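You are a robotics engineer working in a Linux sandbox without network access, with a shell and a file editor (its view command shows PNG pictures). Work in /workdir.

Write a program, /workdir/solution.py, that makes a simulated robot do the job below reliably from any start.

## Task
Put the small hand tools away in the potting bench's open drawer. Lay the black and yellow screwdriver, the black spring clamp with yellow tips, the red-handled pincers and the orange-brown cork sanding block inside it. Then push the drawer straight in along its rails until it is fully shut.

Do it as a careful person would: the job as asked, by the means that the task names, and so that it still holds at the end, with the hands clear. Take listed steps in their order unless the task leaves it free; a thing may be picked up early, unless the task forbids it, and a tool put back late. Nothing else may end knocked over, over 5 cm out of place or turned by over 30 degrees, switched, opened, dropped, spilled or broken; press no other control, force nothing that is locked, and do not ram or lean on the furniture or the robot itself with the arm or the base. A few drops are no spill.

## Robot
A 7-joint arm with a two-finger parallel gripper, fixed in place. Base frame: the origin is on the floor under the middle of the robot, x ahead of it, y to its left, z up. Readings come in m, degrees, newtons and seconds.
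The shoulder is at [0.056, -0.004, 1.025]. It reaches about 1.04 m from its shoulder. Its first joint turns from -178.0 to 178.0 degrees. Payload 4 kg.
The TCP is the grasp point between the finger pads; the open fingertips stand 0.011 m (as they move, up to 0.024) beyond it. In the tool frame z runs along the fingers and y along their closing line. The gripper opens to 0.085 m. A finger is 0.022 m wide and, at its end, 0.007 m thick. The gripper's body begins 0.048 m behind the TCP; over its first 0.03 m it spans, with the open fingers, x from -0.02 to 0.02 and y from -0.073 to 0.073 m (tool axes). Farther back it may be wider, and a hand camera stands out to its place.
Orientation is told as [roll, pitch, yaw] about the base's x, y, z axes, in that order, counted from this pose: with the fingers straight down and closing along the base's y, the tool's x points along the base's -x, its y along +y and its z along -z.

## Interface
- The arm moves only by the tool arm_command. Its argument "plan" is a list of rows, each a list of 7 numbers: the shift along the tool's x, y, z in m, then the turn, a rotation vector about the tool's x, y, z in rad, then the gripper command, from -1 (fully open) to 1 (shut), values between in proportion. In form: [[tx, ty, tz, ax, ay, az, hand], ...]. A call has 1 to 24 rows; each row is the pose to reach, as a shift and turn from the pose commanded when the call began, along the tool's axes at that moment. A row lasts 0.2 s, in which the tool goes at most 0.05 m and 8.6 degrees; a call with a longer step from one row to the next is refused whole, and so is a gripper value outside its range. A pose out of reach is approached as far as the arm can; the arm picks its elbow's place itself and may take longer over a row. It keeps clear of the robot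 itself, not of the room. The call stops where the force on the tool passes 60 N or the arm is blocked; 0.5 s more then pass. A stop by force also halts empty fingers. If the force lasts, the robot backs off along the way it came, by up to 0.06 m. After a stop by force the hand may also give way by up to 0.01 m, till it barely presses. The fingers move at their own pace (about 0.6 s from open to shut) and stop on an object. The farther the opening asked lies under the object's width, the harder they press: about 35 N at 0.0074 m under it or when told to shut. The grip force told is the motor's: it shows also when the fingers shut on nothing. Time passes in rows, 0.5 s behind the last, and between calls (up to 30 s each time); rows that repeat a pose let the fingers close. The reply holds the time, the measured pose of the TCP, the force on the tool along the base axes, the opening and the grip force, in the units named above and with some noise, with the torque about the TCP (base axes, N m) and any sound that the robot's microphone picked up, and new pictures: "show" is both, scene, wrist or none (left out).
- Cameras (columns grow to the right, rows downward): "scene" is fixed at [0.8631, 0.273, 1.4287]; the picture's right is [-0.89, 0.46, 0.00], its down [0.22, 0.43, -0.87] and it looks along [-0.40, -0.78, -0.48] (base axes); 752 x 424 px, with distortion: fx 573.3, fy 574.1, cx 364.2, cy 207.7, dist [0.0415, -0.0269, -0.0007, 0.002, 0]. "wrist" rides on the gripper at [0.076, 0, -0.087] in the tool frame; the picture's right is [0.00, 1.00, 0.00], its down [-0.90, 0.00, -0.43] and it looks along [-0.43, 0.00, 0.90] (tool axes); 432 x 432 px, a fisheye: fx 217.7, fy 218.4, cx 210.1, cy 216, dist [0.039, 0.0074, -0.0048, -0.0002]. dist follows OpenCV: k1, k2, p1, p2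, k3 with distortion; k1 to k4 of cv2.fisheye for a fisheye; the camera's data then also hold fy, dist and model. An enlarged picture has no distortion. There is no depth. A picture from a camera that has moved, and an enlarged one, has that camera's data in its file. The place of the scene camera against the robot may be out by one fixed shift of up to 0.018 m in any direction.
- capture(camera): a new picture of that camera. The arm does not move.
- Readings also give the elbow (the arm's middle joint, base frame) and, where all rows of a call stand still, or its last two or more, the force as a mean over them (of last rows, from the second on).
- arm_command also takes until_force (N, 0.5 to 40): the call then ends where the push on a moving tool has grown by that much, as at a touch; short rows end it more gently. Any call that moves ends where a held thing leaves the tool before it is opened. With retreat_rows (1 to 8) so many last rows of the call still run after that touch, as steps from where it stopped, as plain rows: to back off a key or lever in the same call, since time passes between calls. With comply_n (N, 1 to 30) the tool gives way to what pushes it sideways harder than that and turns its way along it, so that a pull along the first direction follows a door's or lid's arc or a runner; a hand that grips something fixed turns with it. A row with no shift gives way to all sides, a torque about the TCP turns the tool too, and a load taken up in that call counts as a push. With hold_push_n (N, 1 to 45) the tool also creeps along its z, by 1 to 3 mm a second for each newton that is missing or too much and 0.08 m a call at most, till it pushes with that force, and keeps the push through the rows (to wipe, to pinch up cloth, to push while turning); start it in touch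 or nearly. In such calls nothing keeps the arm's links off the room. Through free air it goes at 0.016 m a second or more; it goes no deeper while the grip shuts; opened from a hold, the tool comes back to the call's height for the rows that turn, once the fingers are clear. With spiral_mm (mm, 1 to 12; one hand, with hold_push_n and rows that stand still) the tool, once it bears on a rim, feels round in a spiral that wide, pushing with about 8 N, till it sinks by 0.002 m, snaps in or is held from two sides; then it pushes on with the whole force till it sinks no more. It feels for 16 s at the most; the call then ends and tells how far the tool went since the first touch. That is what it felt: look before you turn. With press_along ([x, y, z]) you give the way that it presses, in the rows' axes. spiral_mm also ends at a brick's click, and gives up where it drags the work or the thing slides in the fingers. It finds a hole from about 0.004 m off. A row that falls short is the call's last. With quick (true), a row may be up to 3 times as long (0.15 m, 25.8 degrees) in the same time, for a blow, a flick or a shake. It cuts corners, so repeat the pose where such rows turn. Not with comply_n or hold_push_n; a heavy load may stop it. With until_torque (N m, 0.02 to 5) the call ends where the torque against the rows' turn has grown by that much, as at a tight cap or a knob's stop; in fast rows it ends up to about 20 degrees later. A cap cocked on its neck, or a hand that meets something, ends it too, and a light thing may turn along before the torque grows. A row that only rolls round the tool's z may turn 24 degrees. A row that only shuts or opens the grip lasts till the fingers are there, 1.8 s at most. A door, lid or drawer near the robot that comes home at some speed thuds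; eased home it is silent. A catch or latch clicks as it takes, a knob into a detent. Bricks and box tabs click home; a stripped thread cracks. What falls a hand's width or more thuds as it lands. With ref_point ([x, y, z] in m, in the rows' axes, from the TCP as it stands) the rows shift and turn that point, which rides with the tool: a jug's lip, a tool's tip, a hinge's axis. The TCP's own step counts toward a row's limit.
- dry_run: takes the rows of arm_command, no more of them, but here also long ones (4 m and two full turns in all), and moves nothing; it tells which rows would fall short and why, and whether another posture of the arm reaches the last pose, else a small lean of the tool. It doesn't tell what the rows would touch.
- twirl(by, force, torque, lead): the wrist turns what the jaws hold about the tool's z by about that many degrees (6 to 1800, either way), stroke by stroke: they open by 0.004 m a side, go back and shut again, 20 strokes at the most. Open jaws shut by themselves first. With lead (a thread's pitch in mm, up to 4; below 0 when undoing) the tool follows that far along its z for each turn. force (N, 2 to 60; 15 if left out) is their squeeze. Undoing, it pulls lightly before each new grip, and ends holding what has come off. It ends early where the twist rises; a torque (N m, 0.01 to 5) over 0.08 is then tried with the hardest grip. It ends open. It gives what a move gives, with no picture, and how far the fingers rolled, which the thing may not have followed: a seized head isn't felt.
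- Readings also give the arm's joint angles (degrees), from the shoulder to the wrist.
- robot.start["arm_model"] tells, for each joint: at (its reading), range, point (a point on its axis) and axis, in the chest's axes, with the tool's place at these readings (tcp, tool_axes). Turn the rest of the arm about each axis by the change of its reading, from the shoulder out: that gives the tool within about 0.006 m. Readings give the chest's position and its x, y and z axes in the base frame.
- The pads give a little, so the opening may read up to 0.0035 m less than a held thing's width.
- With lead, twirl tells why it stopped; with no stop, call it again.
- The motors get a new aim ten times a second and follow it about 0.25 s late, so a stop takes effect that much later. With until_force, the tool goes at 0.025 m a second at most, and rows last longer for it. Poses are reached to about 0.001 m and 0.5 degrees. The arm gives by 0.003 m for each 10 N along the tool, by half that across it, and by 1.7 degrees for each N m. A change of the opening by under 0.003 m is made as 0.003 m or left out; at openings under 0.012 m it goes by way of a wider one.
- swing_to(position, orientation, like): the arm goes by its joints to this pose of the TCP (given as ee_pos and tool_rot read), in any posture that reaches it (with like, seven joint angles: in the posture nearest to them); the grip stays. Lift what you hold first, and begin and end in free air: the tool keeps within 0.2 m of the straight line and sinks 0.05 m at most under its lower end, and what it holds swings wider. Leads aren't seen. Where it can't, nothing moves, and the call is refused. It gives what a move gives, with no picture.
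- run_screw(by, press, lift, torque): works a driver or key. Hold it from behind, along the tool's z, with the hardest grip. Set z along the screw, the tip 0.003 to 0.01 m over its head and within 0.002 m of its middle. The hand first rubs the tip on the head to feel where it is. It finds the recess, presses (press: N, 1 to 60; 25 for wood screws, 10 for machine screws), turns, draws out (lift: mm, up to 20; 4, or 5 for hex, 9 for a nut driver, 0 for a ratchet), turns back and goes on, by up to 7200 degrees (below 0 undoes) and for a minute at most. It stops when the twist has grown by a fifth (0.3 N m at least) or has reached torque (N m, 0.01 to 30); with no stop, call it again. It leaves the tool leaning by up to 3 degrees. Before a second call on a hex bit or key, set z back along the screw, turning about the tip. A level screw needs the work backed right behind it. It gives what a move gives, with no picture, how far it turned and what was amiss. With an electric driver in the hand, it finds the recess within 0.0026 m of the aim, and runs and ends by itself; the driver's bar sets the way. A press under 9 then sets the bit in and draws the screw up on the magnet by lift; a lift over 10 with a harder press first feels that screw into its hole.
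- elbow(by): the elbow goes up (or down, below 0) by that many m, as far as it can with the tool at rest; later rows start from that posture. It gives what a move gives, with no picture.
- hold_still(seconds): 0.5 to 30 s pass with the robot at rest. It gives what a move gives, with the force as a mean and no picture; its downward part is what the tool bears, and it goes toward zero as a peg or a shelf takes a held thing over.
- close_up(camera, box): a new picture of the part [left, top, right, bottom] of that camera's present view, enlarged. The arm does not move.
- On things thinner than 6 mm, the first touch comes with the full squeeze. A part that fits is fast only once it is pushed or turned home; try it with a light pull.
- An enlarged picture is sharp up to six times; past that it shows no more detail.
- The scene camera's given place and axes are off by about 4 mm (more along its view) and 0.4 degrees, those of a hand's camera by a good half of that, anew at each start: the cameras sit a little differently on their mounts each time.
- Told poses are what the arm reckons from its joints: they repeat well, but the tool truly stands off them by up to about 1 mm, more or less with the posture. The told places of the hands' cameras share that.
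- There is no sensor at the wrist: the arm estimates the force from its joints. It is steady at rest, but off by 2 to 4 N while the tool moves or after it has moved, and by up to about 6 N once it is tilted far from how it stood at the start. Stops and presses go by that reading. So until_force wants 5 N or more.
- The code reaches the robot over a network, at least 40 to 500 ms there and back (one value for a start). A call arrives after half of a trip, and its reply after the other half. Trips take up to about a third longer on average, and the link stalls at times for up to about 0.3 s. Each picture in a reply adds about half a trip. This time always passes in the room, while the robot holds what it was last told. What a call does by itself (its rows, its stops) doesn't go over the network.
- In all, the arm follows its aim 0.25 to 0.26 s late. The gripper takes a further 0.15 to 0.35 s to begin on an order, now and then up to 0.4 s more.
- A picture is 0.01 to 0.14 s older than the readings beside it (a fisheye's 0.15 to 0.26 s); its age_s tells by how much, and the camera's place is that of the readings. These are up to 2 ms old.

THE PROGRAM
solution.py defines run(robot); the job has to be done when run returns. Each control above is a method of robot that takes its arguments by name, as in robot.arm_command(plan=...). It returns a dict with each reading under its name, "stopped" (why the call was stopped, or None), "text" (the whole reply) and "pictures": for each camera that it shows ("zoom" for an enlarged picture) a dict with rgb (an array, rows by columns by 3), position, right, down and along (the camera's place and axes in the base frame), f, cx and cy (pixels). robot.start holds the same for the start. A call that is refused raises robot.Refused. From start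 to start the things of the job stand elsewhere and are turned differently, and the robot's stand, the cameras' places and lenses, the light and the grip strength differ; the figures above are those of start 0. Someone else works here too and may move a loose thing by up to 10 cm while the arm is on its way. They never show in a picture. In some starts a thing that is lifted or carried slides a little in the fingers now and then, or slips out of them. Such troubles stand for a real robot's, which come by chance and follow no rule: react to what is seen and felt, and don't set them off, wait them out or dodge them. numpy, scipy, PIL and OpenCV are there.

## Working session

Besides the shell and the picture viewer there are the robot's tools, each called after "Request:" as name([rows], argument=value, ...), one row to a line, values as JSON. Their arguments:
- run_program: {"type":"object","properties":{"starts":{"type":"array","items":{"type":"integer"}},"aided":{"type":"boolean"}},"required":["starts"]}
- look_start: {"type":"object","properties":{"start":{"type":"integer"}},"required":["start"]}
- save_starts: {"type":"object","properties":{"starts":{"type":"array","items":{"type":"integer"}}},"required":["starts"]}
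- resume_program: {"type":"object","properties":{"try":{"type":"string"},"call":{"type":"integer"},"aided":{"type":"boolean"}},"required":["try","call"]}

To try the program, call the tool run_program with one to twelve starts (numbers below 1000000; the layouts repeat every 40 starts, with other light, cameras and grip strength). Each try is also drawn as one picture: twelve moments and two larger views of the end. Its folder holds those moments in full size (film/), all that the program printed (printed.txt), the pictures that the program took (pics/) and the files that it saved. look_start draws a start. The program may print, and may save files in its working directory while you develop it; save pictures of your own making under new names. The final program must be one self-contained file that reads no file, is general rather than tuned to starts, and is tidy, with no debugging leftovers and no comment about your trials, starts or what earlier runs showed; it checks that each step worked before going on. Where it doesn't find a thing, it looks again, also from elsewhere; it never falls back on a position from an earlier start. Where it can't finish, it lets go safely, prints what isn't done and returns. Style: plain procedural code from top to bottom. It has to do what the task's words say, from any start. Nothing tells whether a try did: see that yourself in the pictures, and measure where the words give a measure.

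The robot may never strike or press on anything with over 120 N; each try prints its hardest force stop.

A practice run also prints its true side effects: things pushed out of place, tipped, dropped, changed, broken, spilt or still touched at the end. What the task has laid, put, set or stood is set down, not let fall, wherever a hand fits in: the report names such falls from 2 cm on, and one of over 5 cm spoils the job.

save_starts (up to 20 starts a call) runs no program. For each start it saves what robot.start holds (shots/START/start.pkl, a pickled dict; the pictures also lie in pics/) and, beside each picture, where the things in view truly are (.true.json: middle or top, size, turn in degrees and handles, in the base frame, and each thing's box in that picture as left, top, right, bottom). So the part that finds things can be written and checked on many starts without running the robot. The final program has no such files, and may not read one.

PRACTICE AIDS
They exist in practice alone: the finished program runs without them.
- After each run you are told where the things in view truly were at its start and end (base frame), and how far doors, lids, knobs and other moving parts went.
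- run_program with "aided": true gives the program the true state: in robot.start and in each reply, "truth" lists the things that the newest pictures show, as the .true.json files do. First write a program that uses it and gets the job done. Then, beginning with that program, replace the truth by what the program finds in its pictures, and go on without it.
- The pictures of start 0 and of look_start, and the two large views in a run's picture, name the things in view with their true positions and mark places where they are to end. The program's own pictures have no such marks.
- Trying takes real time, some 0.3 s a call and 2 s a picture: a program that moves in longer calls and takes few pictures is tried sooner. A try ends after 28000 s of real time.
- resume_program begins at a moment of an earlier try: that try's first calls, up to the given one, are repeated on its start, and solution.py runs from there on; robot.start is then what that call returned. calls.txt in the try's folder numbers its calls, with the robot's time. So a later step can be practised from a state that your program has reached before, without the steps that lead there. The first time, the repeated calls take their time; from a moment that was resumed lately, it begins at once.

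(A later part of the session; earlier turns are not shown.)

```bash
cd /workdir && cat src/f_move.py src/g_steps.py logov.py
```

```text
# ---------------------------------------------------------------- moving and looking

def told_pose(reading):
    """The measured position and axes of the hand in the base frame."""
    axes = Rotation.from_euler("xyz", reading["tool_rot"], degrees=True).as_matrix() @ turn("y", np.pi)
    return np.array(reading["ee_pos"]), axes


def hand_pose(job):
    """The same in the bench frame."""
    bench = turn("z", job.frame[2])
    position, axes = told_pose(job.reading)
    return (position - [job.frame[0], job.frame[1], 0]) @ bench, bench.T @ axes


def angle_between(axes, other):
    return np.arccos(np.clip((np.trace(axes.T @ other) - 1) / 2, -1, 1))


def aimed_pose(job):
    """The pose from which the next rows count: the last one commanded, if the hand has got there."""
    position, axes = hand_pose(job)
    if job.aim and np.linalg.norm(job.aim[0] - position) < 0.003 and angle_between(job.aim[1], axes) < 0.02:
        return job.aim
    return position, axes


def follow(job, poses, **options):
    """Move through the poses, one a row. Tells whether the last was reached without a stop."""
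    origin, basis = aimed_pose(job)
    hand = float(np.clip(1 - 2 * job.opening / MAX_OPENING, -1, 1))
    for first in range(0, len(poses), 24):
        part = poses[first:first + 24]
        plan = [[*map(float, (position - origin) @ basis),
                 *map(float, Rotation.from_matrix(basis.T @ axes).as_rotvec()), hand] for position, axes in part]
        job.reading = job.robot.arm_command(plan=plan, **options)
        job.aim = origin, basis = part[-1]
        position, axes = hand_pose(job)
        if job.reading["stopped"] or np.linalg.norm(position - origin) > 0.012 or angle_between(axes, basis) > 0.06:
            job.aim = None
            return False
    return True


def straight(job, position, axes, step=0.03, **options):
    """Move along a straight line in rows of at most step."""
    origin, basis = aimed_pose(job)
    swing = Rotation.from_matrix(basis.T @ axes).as_rotvec()
    rows = int(max(np.linalg.norm(position - origin) / step, np.linalg.norm(swing) / 0.13)) + 1
    return follow(job, [(origin + (position - origin) * t, basis @ Rotation.from_rotvec(swing * t).as_matrix())
                        for t in np.arange(1, rows + 1) / rows], **options)


def set_opening(job, opening):
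    job.opening = opening
    follow(job, [aimed_pose(job)])


def route(job, corners, step):
    """Rows through corners given as (x, y, z, lean x, lean y, twist), kept within the arm's length."""
    scale = np.array([1, 1, 1, 0.25, 0.25, 0.25])
    poses = []
    for point in along_line(np.array(corners) * scale, 0.005) / scale:
        axes = hand_axes(point[3:5], bearing(job, point[:3]) + point[5])
        pose = (drawn_in(job, point[:3], axes), axes)
        if not poses or np.linalg.norm(pose[0] - poses[-1][0]) > step or angle_between(axes, poses[-1][1]) > 0.115:
            poses.append(pose)
    return poses[1:] + [pose]


def travel(job, position, axes, load=None):
    """Take the hand, with the points `load` that it carries, to a pose by the clearest short route."""
    origin, basis = hand_pose(job)
    last_joint = np.radians(job.reading["joint angles"][6])
    start = np.r_[origin, lean_and_spin(basis)[0], last_joint + wrap(twist(job, origin, basis) - last_joint)]
    end = np.r_[position, lean_and_spin(axes)[0], twist(job, position, axes)]
    body = np.vstack(hand_pieces(MAX_OPENING) + ([] if load is None else [load]))
    room = free_room(heights_without(job, []), FLOOR_Z)
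    plans = [[start, end]]
    for lift in (0, 0.03, 0.06, 0.1, 0.15, 0.2):
        z = max(start[2], end[2]) + lift
        up, down = np.r_[start[:2], z, start[3:]], np.r_[end[:2], z, end[3:]]
        plans.append([start, up, down, end])
        for hub in ((0.0, 0.08), (0.2, 0.08)):
            plans.append([start, up, np.r_[hub, down[2:]], down, end])
            plans.append([start, up, np.r_[hub, up[2:]], np.r_[hub, down[2:]], down, end])
    best, least = None, np.inf
    for corners in plans:
        poses = route(job, corners, 0.035 if load is None else 0.025)
        cost = sum(0.2 + crowding(clearance(room, body @ a.T + p - 0.012 * UP) / 1.5) for p, a in poses)
        if load is not None:
            cost += 5 * sum(p[1] < EDGE_Y + 0.03 and abs(p[0]) > HALF_WIDTH - 0.05 for p, _ in poses)
        if cost < least:
            best, least = poses, cost
        if least < 0.2 * len(best) + 0.5:
            break
    return follow(job, best)


def wrist_shot(reply, reading):
    """A wrist picture as it was told, with the state of the hand."""
    position, axes = told_pose(reading)
    return Record(picture=reply["pictures"]["wrist"], position=position, axes=axes, opening=reading["gripper_width"])


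def wrist_picture(job, shot):
    """A shot's picture in the bench frame, from the camera's true place and with the hand masked."""
    picture = {**shot.picture, "position": shot.picture["position"] + shot.axes @ job.camera_offset, "shot": shot}
    picture["speckle"] = speckle_of(picture["rgb"])
    picture["hand"] = hand_mask(picture, shot.position, shot.axes, round(shot.opening, 3))
    return in_frame(picture, job.frame)


def look(job):
    return wrist_picture(job, wrist_shot(job.robot.capture(camera="wrist"), job.reading))


def viewing_axes(job, position, lean):
    """The hand's axes for looking down from here, with its camera side toward the bench."""
    heading = np.pi / 2 + wrap(bearing(job, position) - np.pi / 2) / 2
    return hand_axes(turn("z", heading)[:2, 0] * lean, heading)


def look_from(job, places, lean):
    """A wrist picture from each of these places, the nearest first."""
    job.opening = MAX_OPENING
    here = hand_pose(job)[0]
    pictures = []
    for position in sorted(np.array(places), key=lambda place: np.linalg.norm(place - here)):
        travel(job, position, viewing_axes(job, position, lean))
        pictures.append(look(job))
    return pictures


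def swing_to(job, position, axes):
    """Go to a pose high in the free air in the arm's plainest posture, or else in the one it has."""
    target = placed(position, job.frame)
    angles = Rotation.from_matrix(turn("z", job.frame[2]) @ axes @ turn("y", np.pi)).as_euler("xyz", degrees=True)
    first_joint = np.degrees(wrap(bearing(job, position) + job.frame[2]))
    try:
        job.reading = job.robot.swing_to(position=target.tolist(), orientation=angles.tolist(),
                                         like=[float(first_joint), 10, 0, 85, 0, 65, 0])
        job.aim = None
    except job.robot.Refused:
        travel(job, position, axes)


# ---------------------------------------------------------------- surveys

OVERLOOK = np.array([0.05, -0.15, 1.14])
DRAWER_VIEWS = [(0.2, -0.13, 1.06), (-0.12, -0.21, 1.06)]
BENCH_VIEWS = [(-0.07, 0.03, 1.1), (0.32, 0.0, 1.1)]
OTHER_VIEWS = [(0.05, -0.16, 1.02), (0.13, 0.08, 1.08), (-0.2, 0.12, 1.12), (0.45, -0.03, 1.1)]


def set_frame(job, frame):
    job.frame, job.aim = frame, None
    job.shoulder = (SHOULDER - [frame[0], frame[1], 0]) @ turn("z", frame[2])


def refine_frame(job, shots):
    """Fit the camera's place and the bench frame to these shots. Tells whether the bench is really there."""
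    job.camera_offset = camera_offset(shots)
    change, score = fit_bench([wrist_picture(job, shot) for shot in shots], np.zeros(3))
    set_frame(job, job.frame + turn("z", job.frame[2]) @ change)
    return score > 0.33


def find_bench(job):
    """Find the bench with its open drawer, looking round if need be. Tells whether it was found."""
    start = job.robot.start
    shots = [wrist_shot(start, start)]
    for headings in ((), (), (-1.0, 0.0, 1.0), (2.0, -2.0)):
        set_frame(job, np.zeros(3))
        for heading in headings:
            outward = turn("z", heading)[:, 0]
            swing_to(job, SHOULDER + 0.4 * outward + 0.2 * UP, hand_axes(0.7 * outward[:2], heading))
            shots.append(look(job)["shot"])
        set_frame(job, guess_bench([start["pictures"]["scene"], *(wrist_picture(job, shot) for shot in shots)]))
        swing_to(job, OVERLOOK, viewing_axes(job, OVERLOOK, 0.35))
        shots.append(look(job)["shot"])
        if refine_frame(job, shots[-1:]):
            return True
    return False


def map_drawer(job, pictures):
    """Note what lies in the drawer besides the tools."""
    stowed = with_tools(np.zeros_like(job.drawer), {name: job.sightings[name] for name in stowed_tools(job)})
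    by_a_tool = ndimage.binary_dilation(stowed > 0, iterations=5)
    job.drawer = np.maximum(box_heights(DRAWER_WALLS), np.where(by_a_tool, job.drawer, drawer_contents(pictures)))


def stowed_tools(job):
    return [name for name, lying in job.sightings.items() if lying.ground < TOP_Z]


def follow_tools(job, pictures, ground, wanted=None):
    """Find the tools known on this ground again. The wanted one is forgotten if it is no longer about."""
    for name, known in list(job.sightings.items()):
        found = known.ground == ground and find_tool(name, pictures, ground, known)
        if found and (name == wanted or found.quality > known.quality
                      or has_moved(known, found) and found.quality > known.quality - 0.15):
            job.sightings[name] = found
        elif name == wanted:
            del job.sightings[name]


def find_missing(job, pictures):
    """Search these pictures for the tools whose place is not known, then new ones from more and more places."""
    for places in ([], BENCH_VIEWS, DRAWER_VIEWS, OTHER_VIEWS):
        missing = [name for name in TOOLS if name not in job.sightings]
        if missing and places:
            pictures = look_from(job, places, 0.35 if places is DRAWER_VIEWS else 0.55)
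        for name in missing:
            finds = list(filter(None, (find_tool(name, pictures, ground) for ground in (TOP_Z, FLOOR_Z))))
            if finds:
                job.sightings[name] = max(finds, key=lambda found: found.quality)


def survey(job):
    """Take stock of the drawer and the worktop."""
    shots = [picture["shot"] for picture in look_from(job, DRAWER_VIEWS, 0.35) + look_from(job, BENCH_VIEWS, 0.55)]
    refine_frame(job, shots)
    pictures = [wrist_picture(job, shot) for shot in shots]
    job.bench = np.maximum(job.bench, pots_in(pictures))
    map_drawer(job, pictures[:2])
    for name in TOOLS:
        if found := find_tool(name, pictures, TOP_Z):
            job.sightings[name] = found


# ---------------------------------------------------------------- handling the tools

def rise_clear(job):
    """Lift the hand straight up till it is well above the worktop."""
    position, axes = hand_pose(job)
    if position[2] < TOP_Z + 0.08:
        straight(job, drawn_in(job, np.r_[position[:2], TOP_Z + 0.09], axes), axes)


def draw_nearer(job, name, rake):
    """Hook the fingers behind a far tool and slide it toward the robot."""
    before = job.sightings[name]
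    job.opening = MAX_OPENING
    if not travel(job, rake.position + 0.08 * UP - 0.06 * rake.axes[:, 2], rake.axes):
        return
    follow_tools(job, [look(job)], TOP_Z, name)
    if name not in job.sightings or has_moved(before, job.sightings[name]):
        return
    position = rake.position + (job.sightings[name].pose - before.pose) * [1, 1, 0]
    job.opening = RAKE_OPENING
    if straight(job, position + 0.045 * UP, rake.axes) and straight(job, position, rake.axes, 0.005, until_force=8):
        straight(job, position + rake.pull * (1 + 0.018 / np.linalg.norm(rake.pull)), rake.axes, 0.01, until_force=12)
        job.sightings[name] = rake.after
    straight(job, drawn_in(job, hand_pose(job)[0] + 0.06 * UP, rake.axes), rake.axes)
    job.opening = MAX_OPENING
    travel(job, hand_pose(job)[0] - 0.07 * rake.axes[:, 2], rake.axes)
    follow_tools(job, [look(job)], TOP_Z, name)


def is_holding(job):
    if job.reading["stopped"]:
        job.reading = job.robot.hold_still(seconds=1)
    return job.opening == 0 and job.reading["gripper_width"] > 0.003


def reach_round(job, name, grip):
    """Lower the open fingers round a tool, checking its place on the way. Gives the grip so reached, or None."""
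    before = job.sightings[name]
    job.opening = MAX_OPENING
    if not travel(job, grip.position + 0.07 * UP - 0.04 * grip.axes[:, 2], grip.axes):
        return None
    for height in (TOOLS[name].height + 0.015, 0.0):
        follow_tools(job, [look(job)], before.ground, name)
        lying = job.sightings.get(name)
        if not lying or has_moved(before, lying):
            return None
        grip = make_grip(job, name, lying, free_room(heights_without(job, [name]), lying.ground), grip.style)
        if not grip:
            return None
        job.opening = grip.opening
        goal = drawn_in(job, grip.position + grip.rise + between_pads(grip.axes) * height, grip.axes)
        straight(job, goal, grip.axes, 0.005, until_force=9)
        if np.linalg.norm(hand_pose(job)[0] - goal) > 0.004:
            straight(job, drawn_in(job, goal + 0.04 * between_pads(grip.axes), grip.axes), grip.axes, 0.015)
            return None
    return grip


def pick_up(job, name, grip):
    """Grip a tool and lift it off its ground. Gives the grip, or None."""
    grip = reach_round(job, name, grip)
    if not grip:
        return None
    if grip.rise[2] > 0.001:
        set_opening(job, TOOLS[name].width + 0.004)
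        straight(job, grip.position + 0.2 * grip.rise, grip.axes)
    set_opening(job, 0)
    if abs(job.reading["gripper_width"] - TOOLS[name].width) > 0.008:
        set_opening(job, grip.opening)
    way_up = UP if job.opening == 0 else between_pads(grip.axes)
    straight(job, drawn_in(job, grip.position + 0.055 * way_up, grip.axes), grip.axes, 0.012)
    return grip if is_holding(job) else None


def let_go(job, name):
    """Open the fingers a little and draw them up off the tool."""
    set_opening(job, max(job.reading["gripper_width"], TOOLS[name].width - 0.003) + RELEASE_PLAY)
    position, axes = aimed_pose(job)
    straight(job, drawn_in(job, position + between_pads(axes) * TOOLS[name].height, axes), axes, 0.01)


def load_points(name, grip):
    """Points on the underside of a held tool, in the hand's frame."""
    return (tool_footprint(name) - TOOLS[name].height / 2 * UP - grip.hold[0]) @ grip.hold[1]


def lay_down(job, name, berth):
    """Carry the held tool to its berth, lower it till it touches, and let go. Tells whether that worked."""
    entry = berth.position + [0, -berth.slide, SLIDE_HEIGHT]
    if not travel(job, entry + (TOP_Z - berth.ground) * UP, berth.axes, load_points(name, berth.grip)):
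        return False
    #LOOK
    if (is_holding(job) and straight(job, entry, berth.axes, 0.015, until_force=12)
            and straight(job, berth.position + SLIDE_HEIGHT * UP, berth.axes, 0.015, until_force=12)):
        #LOOK
        straight(job, berth.position + (FLOOR_Z - berth.ground - 0.002) * UP, berth.axes, 0.003, until_force=8)
        if hand_pose(job)[0][2] < berth.position[2] + 0.012:
            let_go(job, name)
            return True
    if hand_pose(job)[0][2] < entry[2] + 0.01:
        straight(job, np.r_[hand_pose(job)[0][:2], entry[2]], berth.axes, 0.015, until_force=15)
        straight(job, entry, berth.axes, 0.015, until_force=15)
    return False


def put_back(job, name, grip):
    """Set the held tool down where it was picked up."""
    travel(job, grip.position + 0.055 * UP, grip.axes, load_points(name, grip))
    straight(job, grip.position, grip.axes, 0.004, until_force=8)
    let_go(job, name)


def stow(job, name, berth, later):
    """Take one tool into the drawer and look at the outcome."""
    grip = pick_up(job, name, berth.grip)
    if not grip:
        job.failures.append((name, *berth.grip.style[:2]))
        return
    del job.sightings[name]
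    #LOOK
    for _ in range(3):
        if lay_down(job, name, berth):
            job.sightings[name] = Record(pose=berth.pose, ground=FLOOR_Z, quality=0.0)
        rise_clear(job)
        job.refused_berths.append(berth)
        berth = is_holding(job) and choose_berth(job, name, [grip], later)
        if not berth:
            break
    job.refused_berths.clear()
    if is_holding(job):
        put_back(job, name, grip)
        rise_clear(job)
    pictures = look_from(job, DRAWER_VIEWS, 0.35)
    follow_tools(job, pictures, FLOOR_Z)
    if name not in job.sightings:
        find_missing(job, pictures + look_from(job, BENCH_VIEWS, 0.55))
    map_drawer(job, pictures)


def stow_next(job, waiting):
    """Work on the first of the waiting tools that can be had. Gives its name, or None."""
    for name in filter(job.sightings.get, waiting):
        grips, rake = way_to_fetch(job, name, [])
        if rake:
            draw_nearer(job, name, rake)
            return name
        later = later_berths(job, name, waiting) if grips else []
        berth = grips and choose_berth(job, name, grips, later)
        if berth:
            stow(job, name, berth, later)
            return name
    return None


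def stow_tools(job):
    """Put the tools into the drawer in their order; one that keeps failing waits for the others."""
    attempts = []
    while len(stowed_tools(job)) < len(TOOLS) and len(attempts) < 24 and attempts.count(None) < 3:
        if abs(job.reading["joint angles"][2]) > 35:
            travel(job, OVERLOOK, viewing_axes(job, OVERLOOK, 0.35))
            swing_to(job, OVERLOOK, viewing_axes(job, OVERLOOK, 0.35))
        find_missing(job, [])
        waiting = [name for name in TOOLS if name not in stowed_tools(job)]
        attempts.append(stow_next(job, sorted(waiting, key=lambda name: attempts.count(name) // 5)))
        rise_clear(job)
        if attempts[-1] is None:
            job.sightings = {name: job.sightings[name] for name in stowed_tools(job)}


# ---------------------------------------------------------------- shutting the drawer

def pushing_pose(travelled, lean):
    """The hand's pose with its fingertips against the handle of a drawer pushed in that far."""
    axes = hand_axes((0, lean), np.pi / 2)
    touch = np.array([0, HANDLE_Y + 0.005 + travelled, HANDLE_Z]) - 0.005 * axes[:, 0]
    return touch - axes @ [0.011, 0, tip_reach(0.02) - 0.012], axes


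def shut_drawer(job):
    """Push the drawer in by its handle, tipping the hand to pass under the worktop. Tells whether it is home."""
    stroke = EDGE_Y + RECESS - PANEL_Y[0]
    position, axes = pushing_pose(-0.03, 0.1)
    job.opening = 0.02
    if (travel(job, position + 0.17 * UP, axes) and straight(job, position, axes, until_force=12)
            and straight(job, *pushing_pose(0.1, 0.1), 0.01, until_force=25)
            and straight(job, *pushing_pose(stroke - 0.06, 0.68), 0.01, until_force=25)):
        straight(job, *pushing_pose(stroke + 0.015, 0.68), 0.004, until_force=14)
    position, axes = hand_pose(job)
    straight(job, position - [0, 0.1 if position[1] > -0.1 else 0.02, 0], axes)
    rise_clear(job)
    return position[1] > pushing_pose(stroke - 0.006, 0.68)[0][1]


def do_job(job):
    """Do the whole job. Gives what is not done, or None."""
    if not find_bench(job):
        return "the bench with its open drawer was not found, so nothing was put away"
    survey(job)
    stow_tools(job)
    left_out = [name for name in TOOLS if name not in stowed_tools(job)]
    if left_out:
        return f"the drawer is still open and lacks the {', the '.join(left_out)}"
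    return None if shut_drawer(job) else "the tools are in the drawer, but it is not fully shut"


def run(robot):
    job = Record(robot=robot, reading=robot.start, opening=MAX_OPENING, camera_offset=np.zeros(3),
                 drawer=box_heights(DRAWER_WALLS), bench=box_heights([WORKTOP, *VICE]),
                 sightings={}, failures=[], refused_berths=[])
    undone = do_job(job)
    print(f"Not done: {undone}." if undone else "The four tools are in the drawer and it is shut.")




# ======== development overlay: logging
import pickle as _pk, sys as _sys
_T={};_L=[];_J=[];_OUT=[]
np.set_printoptions(precision=3,suppress=True,linewidth=200)
def _p(*a): _OUT.append(' '.join(str(x) for x in a))
_N={'screwdriver':('cross-head screwdriver',0),'spring clamp':('spring clamp',-0.0215),'pincers':('pincers',-0.005),'sanding block':('sanding block',0)}
def _true(job,n):
    tn,off=_N[n];x=_T[tn];y=wrap(np.radians(x['yaw'])-job.frame[2])
    c=(np.array(x['centre'])-[*job.frame[:2],0])@turn('z',job.frame[2])
    return np.r_[c[:2]+off*np.array([-np.sin(y),np.cos(y)]),y],c[2],x['tilt']
class _Rob:
    def __init__(s,r):
        s.r=r;s.start=r.start;s.Refused=r.Refused;s.n=0;s.last=r.start;s.note('start',r.start,[])
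    def note(s,k,rep,who):
        for t in rep.get('truth',[]): _T[t['name']]=t
        if 'ee_pos' in rep: s.last=rep
        if rep['pictures']: _L.append(dict(n=s.n,who=who,pictures=rep['pictures'],truth=dict(_T),fresh=[t['name'] for t in rep.get('truth',[])],reading={a:s.last[a] for a in ('ee_pos','tool_rot','gripper_width')},frame=getattr(_J[0],'frame',None) if _J else None))
    def __getattr__(s,k):
        def f(**kw):
            rep=getattr(s.r,k)(**kw);s.n+=1;who=[];fr=_sys._getframe(1)
            while fr and fr.f_code.co_name!='run':
                if fr.f_code.co_name not in('follow','_w','<listcomp>'): who.append(fr.f_code.co_name+(':'+fr.f_locals['name'] if isinstance(fr.f_locals.get('name'),str) else ''))
                fr=fr.f_back
            s.note(k,rep,who)
            if 'ee_pos' in rep and _J:
                j=_J[0];p=(np.array(rep['ee_pos'])-[*j.frame[:2],0])@turn('z',j.frame[2])
                extra=[l for l in rep['text'].split('\n') if l.split(':')[0] not in('clock','ee_pos','tool_rot','ft_force','moment','gripper_width','grasp_force','joint angles','elbow','chest position','chest axes','mean force') and 'joints allow' not in l]
                _p(s.n,rep['clock'],'<'.join(who[:3]),np.round(p*1000,1),'F',rep['ft_force'],'w',rep['gripper_width'],rep['grasp_force'],np.round(rep['joint angles']).astype(int),*(['!!',*extra] if extra else []))
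            return rep
        return f
def _trace(n,show):
    f=globals()[n]
    def _w(*a,**k):
        if a and hasattr(a[0],'robot') and not _J: _J.append(a[0])
        r=f(*a,**k);m=show(r,*a)
        if m: _p('   #',n,*m)
        return r
    globals()[n]=_w
_deg=lambda p:np.r_[p[0]*1000,p[1]*1000,np.degrees(p[2])].round(1)
_trace('set_frame',lambda r,j,f:None)
_trace('choose_berth',lambda r,j,n,*a:[n,r and (_deg(r.pose),'g%.3f slide %.3f cost %.1f grip %.1f'%(r.ground,r.slide,r.cost,r.grip.cost),np.array(r.grip.style)*[57.3,57.3,1000,57.3,1000],np.degrees(lean_and_spin(r.axes)[0]).round())])
_trace('draw_nearer',lambda r,j,n,k:[n,k.pull,'cost %.1f'%k.cost,'want',_deg(k.after.pose),'got',n in j.sightings and _deg(j.sightings[n].pose)])
_trace('pick_up',lambda r,j,n,g:[n,bool(r)])
_trace('lay_down',lambda r,j,n,*a:[n,r])
def _err(j,n,l):
    if _N[n][0] not in _T: return ''
    p,z,t=_true(j,n);d=l.pose-p;k=TOOLS[n].symmetry
    return 'err%s%s'%(_deg(np.r_[(d@turn('z',p[2]))[:2],wrap(d[2]*k)/k]),'' if abs(z-l.ground-TOOLS[n].height/2)<0.004 else ' Z%.3f tilt%d'%(z,t))
def _sh(r,j,*a):
    w=a[2] if len(a)>2 else None
    return [f"[{n[:4]} {_deg(l.pose)} {'T' if l.ground==TOP_Z else 'D'} {getattr(l,'score',0):.2f}/{getattr(l,'shown',0):.2f} {_err(j,n,l)}]" for n,l in j.sightings.items() if w in (None,n) and (len(a)<2 or l.ground==a[1])] or ['LOST']
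for _n in ('survey','follow_tools'): _trace(_n,_sh)
_trace('find_missing',lambda r,j,p:p and _sh(r,j))
def _fe(j):
    i=_T.get('left potting bench drawer inside')
    return i and _deg(j.frame-np.array([*i['top'][:2],np.radians(i['yaw'])]))
_trace('refine_frame',lambda r,j,s:[r,'err',_fe(j),'cam',j.camera_offset*1000])
_trace('fit_bench',lambda r,*a:[_deg(r[0]),round(r[1],2)])
_trace('shut_drawer',lambda r,j:[r,pushing_pose(0.3,0.68)[0]])
def _held(job,name):
    job.robot.capture(camera='wrist')
    if _N[name][0] in _T:
        t=_T[_N[name][0]];p,a=told_pose(job.reading);_p('   # held',name,((np.array(t['centre'])-p)@a*1000).round(),'tilt',t['tilt'])
#EXTRA
_run=run
def run(robot):
    try: _run(_Rob(robot))
    finally:
        open('log.txt','w').write('\n'.join(_OUT)+'\n');_pk.dump(_L,open('log.pkl','wb'))
```

```bash
cd /workdir && sed -n 122,160p src/b_shapes.py; cat src/c_bench.py src/d_see.py
```

```text
def clearance_over(room, points, spots):
    """The clearance of one set of points, shifted to each spot of a level grid of map cells."""
    points = points + spots[0, 0]
    cells = (map_cells(points, room.area) + 0.5).astype(int)
    level = np.searchsorted(room.levels, points[:, 2])
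    windows = np.lib.stride_tricks.sliding_window_view(room.gaps, spots.shape[:2], (1, 2))
    on_map = (cells >= 0).all(1)
    return windows[level[on_map], cells[on_map, 1], cells[on_map, 0]].min(0) * np.float32(GAP_UNIT)


def crowding(gap):
    """The cost of coming as near to something as gap."""
    return (np.maximum(0.018 - gap, 0) / 0.006) ** 2 + 100 * (gap < 0.003)


# ---------------------------------------------------------------- the arm's reach

def hand_axes(lean, spin):
    """The hand's axes with the fingers tipped from the vertical toward lean, its camera toward spin."""
    return Rotation.from_rotvec([lean[1], -lean[0], 0]).as_matrix() @ turn("z", spin) @ turn("x", np.pi)


def lean_and_spin(axes):
    sideways = np.hypot(*axes[:2, 2]) + 1e-9
    lean = axes[:2, 2] / sideways * np.arctan2(sideways, -axes[2, 2])
    upright = hand_axes(lean, 0).T @ axes
    return lean, -np.arctan2(upright[1, 0], upright[0, 0])


def bearing(job, position):
    offset = position - job.shoulder
    return np.arctan2(offset[..., 1], offset[..., 0])


def twist(job, position, axes):
    """How far the hand's camera is turned from facing away from the shoulder."""
    return wrap(lean_and_spin(axes)[1] - bearing(job, position))


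# ---------------------------------------------------------------- finding the bench

def guess_bench(pictures):
    """The likeliest bench frame: a grey drawer before a wooden top, with a blue vice at its left."""
    cell, reach = 0.015, 1.5
    patches = [("wood", TOP_Z, [((-0.2, 0.6, 0.03, 0.25), 1.0), ((-0.25, 0.25, -0.2, 0.0), -1.0)]),
               ("grey", RIM_Z, [((-0.3, 0.3, -0.22, -0.03), 0.7)]),
               ("blue", 0.94, [((-0.35, -0.23, -0.02, 0.14), 1.5)])]
    layers = []
    for colour, z, _ in patches:
        total, count = 0, 0
        for picture in pictures:
            rgb, seen = sample(picture, level_grid((-reach, reach, -reach, reach), z, cell))
            warmth = (rgb[..., 0] - rgb[..., 2]) / (rgb.max(2) + 20)
            share = {"wood": ramp(rgb[..., 0], 190, 230) * ramp(rgb[..., 1], 150, 190),
                     "grey": ramp(np.abs(warmth + 0.03), 0.12, 0.05) * ramp(rgb[..., 0], 215, 190),
                     "blue": ramp(warmth, -0.2, -0.35)}[colour]
            total, count = total + share * seen, count + seen
        layers.append((total / np.maximum(count, 1)).astype(np.float32))
    half = 45
    guesses = []
    for yaw in np.radians(np.arange(-180, 180, 3)):
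        score = 0
        for layer, (_, _, areas) in zip(layers, patches):
            kernel = np.zeros((2 * half + 1, 2 * half + 1), np.float32)
            for (x0, x1, y0, y1), weight in areas:
                corners = placed(list(itertools.product((x0, x1), (y0, y1), (0,))), (0, 0, yaw))
                fill_hull(kernel, corners[:, :2] / cell + half, weight * cell ** 2 / (x1 - x0) / (y1 - y0))
            score = score + cv2.filter2D(layer, -1, kernel, borderType=cv2.BORDER_CONSTANT)
        row, column = np.unravel_index(score.argmax(), score.shape)
        guesses.append((score.max(), np.array([column * cell - reach, row * cell - reach, yaw])))
    return max(guesses, key=lambda guess: guess[0])[1]


def edge_score(pictures, edges, blur):
    """How well these straight edges, given by their ends, show in the pictures: from 0 to 1."""
    points = np.linspace(edges[:, 0], edges[:, 1], 24, axis=1)
    offsets = np.array([-1.6, -1.0, -0.4, 0.4, 1.0, 1.6])
    total, count = 0.0, 20.0
    for picture in pictures:
        across = np.cross(points - picture["position"], points[:, -1:] - points[:, :1])
        across *= blur / np.linalg.norm(across, axis=2, keepdims=True)
        rgb, seen = sample(picture, np.vstack([points + across * offset for offset in offsets]))
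        rgb = np.log(rgb + 60).reshape(6, *points.shape)
        seen = seen.reshape(6, *points.shape[:2]).all(0)
        step = np.tanh(3 * np.tensordot([-0.2, -0.35, -0.45, 0.45, 0.35, 0.2], rgb, 1))
        total += np.abs((step * seen[..., None]).sum(1)).mean(1).sum()
        count += seen.sum()
    return total / count


def fit_bench(pictures, frame):
    """The frame nearby in which the edges of worktop, vice and drawer fit the pictures best, and its score."""
    edges = [((-0.19, EDGE_Y, TOP_Z), (0.5, EDGE_Y, TOP_Z)), ((-0.19, EDGE_Y, UNDER_Z), (0.3, EDGE_Y, UNDER_Z)),
             ((VICE[0][1], 0.04, 0.888), (VICE[0][1], 0.14, 0.888)),
             ((-0.3, FRONT_Y, FLOOR_Z), (0.3, FRONT_Y, FLOOR_Z))]
    edges += [((-0.32, y, PANEL_Z), (0.32, y, PANEL_Z)) for y in PANEL_Y]
    edges += [((x, -0.19, z), (x, -0.02, z)) for x in (-HALF_WIDTH, HALF_WIDTH) for z in (FLOOR_Z, RIM_Z)]

    def score(trial, blur):
        return edge_score(pictures, placed(edges, trial), blur)

    shifts = np.arange(-0.08, 0.081, 0.008)
    turns = np.radians(np.arange(-10, 11, 2))
    for trials, blur in [(([0], shifts, turns), 0.008), ((shifts, [0], [0]), 0.008), (([0], shifts / 2, turns / 4), 0.004)]:
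        frames = [frame + turn("z", frame[2]) @ trial for trial in itertools.product(*trials)]
        frame = max(frames, key=functools.partial(score, blur=blur))
    for blur in (0.005, 0.0025):
        frame, best = climb(functools.partial(score, blur=blur), frame, (blur, blur, 3 * blur))
    return frame, best


def camera_offset(shots):
    """How far the wrist camera sits from its told place, judged by the outlines of the open fingertips."""
    y, z = MAX_OPENING / 2, 0.008
    outline = np.array([(-0.011, y, z - 0.03), (-0.011, y, z), (0.011, y, z), (0.011, y + 0.006, z)])
    edges = np.vstack([np.stack([outline[:-1], outline[1:]], 1) * (1, side, 1) for side in (-1, 1)])

    def score(offset, blur):
        return sum(edge_score([shot.picture], (edges - offset) @ shot.axes.T + shot.position, blur) for shot in shots)

    offset = np.zeros(3)
    for blur in (0.003, 0.0012, 0.0005):
        offset, _ = climb(functools.partial(score, blur=blur), offset, (blur, blur, blur))
    return offset if np.linalg.norm(offset) < 0.016 else np.zeros(3)


# ---------------------------------------------------------------- seeing the tools

# For each colour: the contrast to its surroundings at which it begins to count, and its weight.
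COLOURS = {"dark": (0.2, 1.0), "steel": (0.1, 0.2), "yellow": (0.07, 0.8), "red": (0.15, 1.5), "cork": (0.4, 1.0)}
PATCH_AREA, PATCH_CELL, SEARCH_CELL = (-0.14, 0.141, -0.08, 0.081), 0.00125, 0.004
SEARCH_AREAS = {TOP_Z: (-0.43, 0.72, -0.09, 0.5), FLOOR_Z: (-0.33, 0.33, -0.23, 0.14)}


def tints(rgb):
    """How far green falls short of red, and blue of green."""
    red, green, blue = np.moveaxis(rgb, -1, 0) + 8
    return 1 - green / red, 1 - blue / green


def steepness(picture, points):
    """The sine of the angle at which the camera looks down on the points."""
    rays = picture["position"] - points
    return rays[..., 2] / np.linalg.norm(rays, axis=-1)


def in_sight(picture, points):
    """Whether the camera's view of these points in the drawer passes its walls and the worktop."""
    eye = picture["position"]
    slope = (eye - points)[..., :2] / (eye - points)[..., 2:]
    rim, panel, under, top = [points[..., :2] + slope * (z - points[..., 2:]) for z in (RIM_Z, PANEL_Z, UNDER_Z, TOP_Z)]
    return ((np.abs(rim[..., 0]) < HALF_WIDTH) & (panel[..., 1] > FRONT_Y)
            & (np.maximum(under, top)[..., 1] < EDGE_Y - 0.003))


def earthenware(rgb, cell):
    """Where a sheet of colours shows a broad stretch of terracotta."""
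    redness, yellowness = tints(cv2.blur(rgb, (3, 3)))
    terracotta = ((redness > 0.34) & (yellowness > 0.17)).astype(np.uint8)
    thin = (cv2.distanceTransform(terracotta, cv2.DIST_L2, 5) * cell < 0.02).astype(np.uint8)
    return cv2.distanceTransform(thin, cv2.DIST_L2, 5) * cell < 0.023


def view_of(picture, points):
    """How much each point of a sheet has of each colour, and where nothing known hides it."""
    rgb, seen = sample(picture, points)
    seen &= steepness(picture, points) > 0.37
    redness, yellowness = tints(rgb)
    warmth = cv2.blur(np.minimum(redness + 0.11, yellowness), (3, 3))
    if points[..., 2].mean() < RIM_Z:
        seen &= in_sight(picture, points)
        wood = 0.1
    else:
        seen &= ~earthenware(rgb, np.linalg.norm(points[0, 1] - points[0, 0]))
        wood = float(np.clip(np.percentile(np.append(warmth[seen & (warmth > 0.08)], 0), 40), 0.1, 0.2))
    speckle = sample(picture, points, "speckle")[0] * ramp(warmth, 0.08, 0.13)
    darkness = -np.log(rgb.max(-1) + 60)
    return {"dark": darkness, "steel": darkness,
            "yellow": np.clip(yellowness - np.abs(redness), 0.05, 0.4),
            "red": np.clip(redness - np.abs(yellowness), 0, 0.45),
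            "cork": np.minimum(0.8 * ramp(warmth, wood + 0.02, wood + 0.15) + 0.6 * speckle, 1)}, seen


def patch_at(picture, middle, axes):
    """The part of a picture round a tool's middle, laid out in the plane of the tool."""
    measures, seen = view_of(picture, level_grid(PATCH_AREA, 0, PATCH_CELL) @ axes.T + middle)
    return Record(measures=measures, seen=seen.astype(np.uint8), eye=(picture["position"] - middle) @ axes)


def silhouettes(name, corners, eye, cell):
    """For each colour of a tool, what it covers of a patch as the eye sees it, and a fringe round that."""
    shadows = eye[:2] + (corners[..., :2] - eye[:2]) * eye[2] / np.maximum(eye[2] - corners[..., 2:], 0.005)
    x0, x1, y0, y1 = PATCH_AREA
    labels = np.zeros((int((y1 - y0) / cell) + 1, int((x1 - x0) / cell) + 1), np.uint8)
    colours = tool_pieces(name)[0]
    for k in np.argsort(-np.linalg.norm(corners.mean(1) - eye, axis=1)):
        fill_hull(labels, (shadows[k] - (x0, y0)) / cell, colours.index(colours[k]) + 1)
    brush = np.ones((2 * round((0.016 if "cork" in colours else 0.007) / cell) + 1,) * 2, np.uint8)
    covers = {colour: (labels == colours.index(colour) + 1).astype(np.uint8) for colour in dict.fromkeys(colours)}
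    return [(colour, cover, cv2.dilate(cover, brush) & (labels == 0)) for colour, cover in covers.items()]


def match(name, patch, corners):
    """How clearly a tool with these corners stands out in the patch, and how much of it is in view."""
    total, shown, whole = 0.0, 0.0, 0.0
    for colour, cover, fringe in silhouettes(name, corners, patch.eye, PATCH_CELL):
        least, weight = COLOURS[colour]
        (inner, inner_spread), (outer, outer_spread) = [
            np.ravel(cv2.meanStdDev(patch.measures[colour], mask=mask & patch.seen)) for mask in (cover, fringe)]
        share = min(cv2.countNonZero(mask & patch.seen) / (cv2.countNonZero(mask) + 1) for mask in (cover, fringe))
        noise = 2 * (inner_spread ** 2 + outer_spread ** 2) + least ** 2
        total += weight * share * (inner - outer) / np.sqrt((inner - outer) ** 2 + noise)
        shown, whole = shown + weight * share, whole + weight
    return total / (0.9 * shown + 0.1 * whole), shown / whole


def fit_lying(name, picture, pose, ground):
    """The sighting of a tool that fits the picture best near this pose."""
    middle = np.r_[pose[:2], ground + TOOLS[name].height / 2]
    patch = patch_at(picture, middle, turn("z", pose[2]))
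    corners = tool_pieces(name)[1]
    shift = np.zeros(3)
    if match(name, patch, corners)[1] > 0.3:
        shift, _ = climb(lambda trial: match(name, patch, placed(corners, trial))[0], shift, (0.004, 0.004, 0.06))
    score, shown = match(name, patch, placed(corners, shift))
    return Record(pose=np.r_[placed(shift, pose)[:2], pose[2] + shift[2]], ground=ground, score=score,
                  shown=shown, quality=score + 0.4 * (shown + steepness(picture, middle)))


def likely_poses(name, picture, ground, area):
    """The poses in this area of the worktop or the drawer at which the picture looks most like the tool."""
    points = level_grid(area, ground + TOOLS[name].height / 2, SEARCH_CELL)
    measures, seen = view_of(picture, points)
    if seen.sum() < 500:
        return []
    box = ndimage.find_objects(ndimage.binary_dilation(seen, iterations=5).astype(np.uint8))[0]
    measures = {colour: ((values - np.median(values[seen])) * seen)[box] for colour, values in measures.items()}
    points = points[box]
    yaws = np.radians(np.arange(0, 360 / TOOLS[name].symmetry, 9))
    scores = np.ones((len(yaws), 1, 1), np.float32) * ((ground < TOP_Z) | (points[..., 1] > EDGE_Y - 0.02))
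    for score, yaw in zip(scores, yaws):
        for colour, kernel in search_kernels(name, yaw):
            contrast = cv2.filter2D(measures[colour], -1, kernel, borderType=cv2.BORDER_CONSTANT)
            score *= np.tanh(np.maximum(contrast, 0) / (3 * COLOURS[colour][0]))
    poses = []
    while len(poses) < 5 and scores.max() > 0.03:
        k, row, column = np.unravel_index(scores.argmax(), scores.shape)
        poses.append(np.r_[points[row, column, :2], yaws[k]])
        near = np.linalg.norm(points - points[row, column], axis=2) < 0.04
        scores[(np.abs(wrap(yaws - yaws[k])) < 0.8)[:, None, None] & near] = 0
    return poses


@functools.cache
def search_kernels(name, yaw):
    """Filters that compare each main colour of a tool so turned with its fringe."""
    kernels = []
    for colour, cover, fringe in silhouettes(name, tool_pieces(name)[1], UP, SEARCH_CELL):
        if colour != "steel":
            kernel = np.pad(cover / cover.sum() - fringe / fringe.sum(), ((15, 15), (0, 0)))
            kernels.append((colour, ndimage.rotate(kernel, -np.degrees(yaw), reshape=False, order=1).astype(np.float32)))
    return kernels


def has_moved(before, after):
    return np.linalg.norm(after.pose[:2] - before.pose[:2]) > 0.012 or abs(wrap(after.pose[2] - before.pose[2])) > 0.12


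def find_tool(name, pictures, ground, known=None):
    """The clearest sighting of a tool on this ground, or None. With a known sighting, look near that."""
    tool = TOOLS[name]
    area = np.repeat(known.pose[:2], 2) + (-0.2, 0.2, -0.2, 0.2) if known else SEARCH_AREAS[ground]
    fits = [fit_lying(name, picture, pose, ground) for picture in pictures
            for pose in likely_poses(name, picture, ground, area) + ([known.pose] if known else [])]
    for fit in fits if known else ():
        fit.pose[2] = known.pose[2] + wrap((fit.pose[2] - known.pose[2]) * tool.symmetry) / tool.symmetry
    clear = [fit for fit in fits if fit.score > tool.least_score and fit.shown > 0.5]
    expected = [fit for fit in fits if fit.score > 0.8 * tool.least_score and fit.shown > 0.3
                and known and not has_moved(known, fit)]
    return max(clear + expected, key=lambda fit: fit.quality, default=None)


def seen_hold(name, picture, position, axes, hold):
    """The hold that the hand has on a tool according to the picture, if the tool has slid or swung; else None."""
    offset, hold_axes = hold
    patch = patch_at(picture, position - axes @ hold_axes.T @ offset, axes @ hold_axes.T)
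    corners = tool_pieces(name)[1]
    pivot = offset + hold_axes[:, 2] * offset[2] / -hold_axes[2, 2]

    def score(slip):
        return match(name, patch, (corners - pivot) @ turn("y", slip[2]).T + pivot + (slip[0], 0, slip[1]))[0]

    guess = max(itertools.product(np.arange(-0.024, 0.025, 0.008), (-0.005, 0), np.arange(-0.6, 0.61, 0.1)), key=score)
    slip, best = climb(score, np.array(guess), (0.004, 0.003, 0.05))
    #DBG
    if best < max(score(np.zeros(3)) + 0.1, 0.35):
        return None
    return (offset - pivot - (slip[0], 0, slip[1])) @ turn("y", slip[2]) + pivot, turn("y", slip[2]).T @ hold_axes


# ---------------------------------------------------------------- seeing what is in the way

def drawer_contents(pictures):
    """A height map of the coloured things in the grey drawer. What no picture shows counts as taken."""
    floor = level_grid(MAP_AREA, FLOOR_Z, MAP_CELL)
    taken = (np.abs(floor[..., 0]) < HALF_WIDTH) & (floor[..., 1] > FRONT_Y) & (floor[..., 1] < -FRONT_Y)
    heights = np.zeros(taken.shape, np.float32)
    for height in np.arange(0.004, 0.04, 0.008):
        for picture in pictures:
            rgb, seen = sample(picture, floor + height * UP)
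            seen &= in_sight(picture, floor + height * UP)
            if seen.any():
                rgb = cv2.blur(rgb + 20, (2, 2)) / np.median(rgb[seen] + 20, axis=0)
                coloured = ndimage.binary_opening(seen & (rgb.min(2) < 0.84 * rgb.max(2)), np.ones((2, 2)))
                taken &= ndimage.binary_fill_holes(ndimage.binary_dilation(coloured)) | ~seen
        heights[taken] = FLOOR_Z + height + 0.004
    return heights


def pots_in(pictures):
    """A height map of the clay pots on the worktop, which flare out above their feet."""
    top = level_grid(MAP_AREA, TOP_Z, MAP_CELL)
    views = [sample(picture, top) for picture in pictures]
    clay = np.array([earthenware(rgb, MAP_CELL) for rgb, _ in views])
    seen = np.array([seen for _, seen in views])
    feet = (clay & seen).any(0) & (clay | ~seen).all(0) & (top[..., 1] > EDGE_Y)
    feet = ndimage.binary_opening(feet, iterations=7)
    return np.float32(TOP_Z + 0.145) * (cv2.distanceTransform(np.uint8(~feet), cv2.DIST_L2, 5) * MAP_CELL < 0.031)
```

```bash
cd /workdir && cat dev.py ed.py mk.sh; ls runs; ls tmp
```

```text
import pickle,json,numpy as np,cv2
from sheet import sheet
def truth(s):
    t={}
    for c in ['scene','wrist']:
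        for x in json.load(open(f'shots/{s}/pics/000_{c}.true.json'))['things']: t.setdefault(x['name'],x)
    return t
def start(s): return pickle.load(open(f'shots/{s}/start.pkl','rb'))
def frame(t):
    i=t['left potting bench drawer inside']; a=np.radians(i['yaw'])
    return np.array(i['top'][:2]),a
def R2(a): return np.array([[np.cos(a),-np.sin(a)],[np.sin(a),np.cos(a)]])
def tob(fr,p): return (np.array(p)[...,:2]-fr[0])@R2(fr[1])
def project(p,P):
    d=np.asarray(P,float)-np.asarray(p['position'])
    x=d@np.asarray(p['right']);y=d@np.asarray(p['down']);z=d@np.asarray(p['along'])
    k=p.get('dist')
    if p.get('model')=='fisheye':
        r=np.hypot(x,y)+1e-12;th=np.arctan2(r,z);t2=th*th
        s=th*(1+t2*(k[0]+t2*(k[1]+t2*(k[2]+t2*k[3]))))/r;x=x*s;y=y*s
    else:
        z=np.maximum(z,1e-3);x=x/z;y=y/z
        if k is not None:
            r2=np.minimum(x*x+y*y,2);s=1+r2*(k[0]+r2*(k[1]+r2*k[4]))
            x,y=x*s+2*k[2]*x*y+k[3]*(r2+2*x*x),y*s+k[2]*(r2+2*y*y)+2*k[3]*x*y
    return np.stack([p['cx']+p['f']*x,p['cy']+p.get('fy',p['f'])*y],-1)
def ortho(p,fr,z,u0,u1,v0,v1,res):
    u,v=np.meshgrid(np.arange(u0,u1,res),np.arange(v1,v0,-res))
    xy=np.stack([u,v],-1)@R2(fr[1]).T+fr[0]
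    m=project(p,np.dstack([xy,np.full(u.shape,z)])).astype(np.float32)
    return cv2.remap(p['rgb'],m[...,0],m[...,1],cv2.INTER_CUBIC)
def grid(im,u0,u1,v0,v1,res,step=0.05):
    im=im.copy();o=im.copy()
    for u in np.arange(np.ceil(u0/step)*step,u1,step):
        x=int(round((u-u0)/res));cv2.line(o,(x,0),(x,9999),(0,255,255),1);cv2.putText(im,f'{u*100:.0f}',(x+2,12),0,0.4,(255,0,255),1)
    for v in np.arange(np.ceil(v0/step)*step,v1,step):
        y=int(round((v1-v)/res));cv2.line(o,(0,y),(9999,y),(0,255,255),1);cv2.putText(im,f'{v*100:.0f}',(2,y-2),0,0.4,(255,0,255),1)
    return cv2.addWeighted(im,0.7,o,0.3,0)
def loadpic(fn):
    p=json.load(open(fn.replace('.png','.json')));p['rgb']=cv2.imread(fn)[...,::-1].copy()
    for k in ['position','right','down','along']: p[k]=np.array(p[k])
    return p
def plane(p,o,e1,e2,u0,u1,v0,v1,res):
    u,v=np.meshgrid(np.arange(u0,u1,res),np.arange(v1,v0,-res))
    m=project(p,np.asarray(o)+u[...,None]*e1+v[...,None]*e2).astype(np.float32)
    return cv2.remap(p['rgb'],m[...,0],m[...,1],cv2.INTER_CUBIC)
def inbench(p,fr):
    M=np.eye(3);M[:2,:2]=R2(fr[1]);q=dict(p)
    q['position']=(np.asarray(p['position'])-np.r_[fr[0],0])@M
    for k in ['right','down','along']: q[k]=np.asarray(p[k])@M
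    return q
def wire(im,p,b,sc=1,col=(255,0,0)):
    import itertools
    C=np.array(list(itertools.product(b[0:2],b[2:4],b[4:6])))
    for i in range(8):
        for j in [1,2,4]:
            if not i&j:
                q=(project(p,np.linspace(C[i],C[i|j],30))+0.5)*sc-0.5
                cv2.polylines(im,[np.round(q*8).astype(np.int32)],False,col,1,cv2.LINE_AA,3)
NAMES={'screwdriver':('cross-head screwdriver',0),'spring clamp':('spring clamp',-0.0215),'pincers':('pincers',-0.005),'sanding block':('sanding block',0)}
def toolpose(t,fr,n):
    tn,off=NAMES[n];x=t[tn];y=np.radians(x['yaw'])-fr[1];y=(y+np.pi)%(2*np.pi)-np.pi
    return np.r_[tob(fr,x['centre'])+off*np.array([-np.sin(y),np.cos(y)]),y]
def load(*parts):
    import types,glob
    m=types.ModuleType('m');src=''.join(open(f).read() for f in sorted(glob.glob('src/*.py')) if not parts or f[4] in parts[0])
    open('tmp/cur.py','w').write(src);cv2.setNumThreads(1);exec(compile(src,'tmp/cur.py','exec'),m.__dict__);return m
def entries(m,pattern='runs/00[78]*/log.pkl'):
    """wrist pictures in the true bench frame with the true lying tools"""
    import glob
    from scipy.spatial.transform import Rotation
    for f in sorted(glob.glob(pattern)):
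        L=pickle.load(open(f,'rb'));fr=frame(L[0]['truth']);F=np.r_[fr[0],fr[1]]
        off=m.camera_offset([m.wrist_shot(e,e['reading']) for e in L[:5]])
        for e in L[1:]:
            if 'wrist' not in e['pictures']: continue
            job=m.Record(frame=F,reading=e['reading'],camera_offset=off)
            p=m.wrist_picture(job,m.wrist_shot(e,e['reading']));ly={};held=None
            for n,(tn,_) in NAMES.items():
                t=e['truth'][tn];g=t['centre'][2]-m.TOOLS[n].height/2
                for G in (m.TOP_Z,m.FLOOR_Z):
                    if abs(g-G)<0.006: ly[n]=m.Record(pose=toolpose(e['truth'],fr,n),ground=G,fresh=tn in e['fresh'])
                if n not in ly: held=n
            yield m.Record(run=f.split('/')[1],n=e['n'],who=e['who'],pic=p,lying=ly,held=held,job=job,e=e,fr=fr)
def overlay(m,im,p,n,pose,G,col,sc=1):
    one=np.zeros(im.shape[:2],np.uint8)
    for k in m.tool_pieces(n)[1]:
        u,v,ok=m.project(p,m.placed(k,pose,G+m.TOOLS[n].height/2));m.fill_hull(one,(np.c_[u,v]+0.5)*sc-0.5,1)
    cv2.drawContours(im,cv2.findContours(one,cv2.RETR_LIST,1)[0],-1,col,1)
def crop(m,p,n,marks,G,half=60,sc=2,rgb=None):
    im=cv2.resize(p['rgb'] if rgb is None else rgb,None,fx=sc,fy=sc,interpolation=cv2.INTER_CUBIC)
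    for pose,col in marks: overlay(m,im,p,n,pose,G,col,sc)
    u,v,_=m.project(p,np.r_[marks[0][0][:2],G]);im=np.pad(im,((half*sc,)*2,(half*sc,)*2,(0,0)))
    u,v=int(np.clip(u,0,431)*sc),int(np.clip(v,0,431)*sc)
    return im[v:v+2*half*sc,u:u+2*half*sc].copy()
def sub(fn,a,b,count=1):
    fn=__import__('glob').glob(f'src/{fn}_*.py')[0] if len(fn)==1 else fn
    s=open(fn).read();assert s.count(a)==count,(fn,a,s.count(a));open(fn,'w').write(s.replace(a,b))
def fun(fn,name,new):
    import re
    fn=__import__('glob').glob(f'src/{fn}_*.py')[0]
    s=open(fn).read();i=s.index(f'def {name}(');j=s.find('\n\n\n',i);j=len(s) if j<0 else j+3
    open(fn,'w').write(s[:i]+(new.strip('\n')+'\n\n\n' if new else '')+s[j:])
cat src/*.py logov.py | sed 's/#LOOK/_held(job, name)/' > solution.py && python3 -c "import ast;ast.parse(open('solution.py').read())"
003_start3
004_start3
005_start3
006_start11
006_start3
007_start3
007_start4
008_start0
008_start1
008_start2
008_start5
008_start6
008_start7
008_start8
008_start9
009_start2
010_start2
011_start2
011_start9
a.png
a.py
a0.png
a1.png
b.png
bf.py
cur.py
det.py
det0.pkl
det1.pkl
detr.py
exp1.py
hold.py
m.py
o0
o1
plan.py
s.png
scene0.png
scene12.png
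scene18.png
scene6.png
show.py
t1.py
wrist0.png
wrist12.png
wrist18.png
wrist6.png
```

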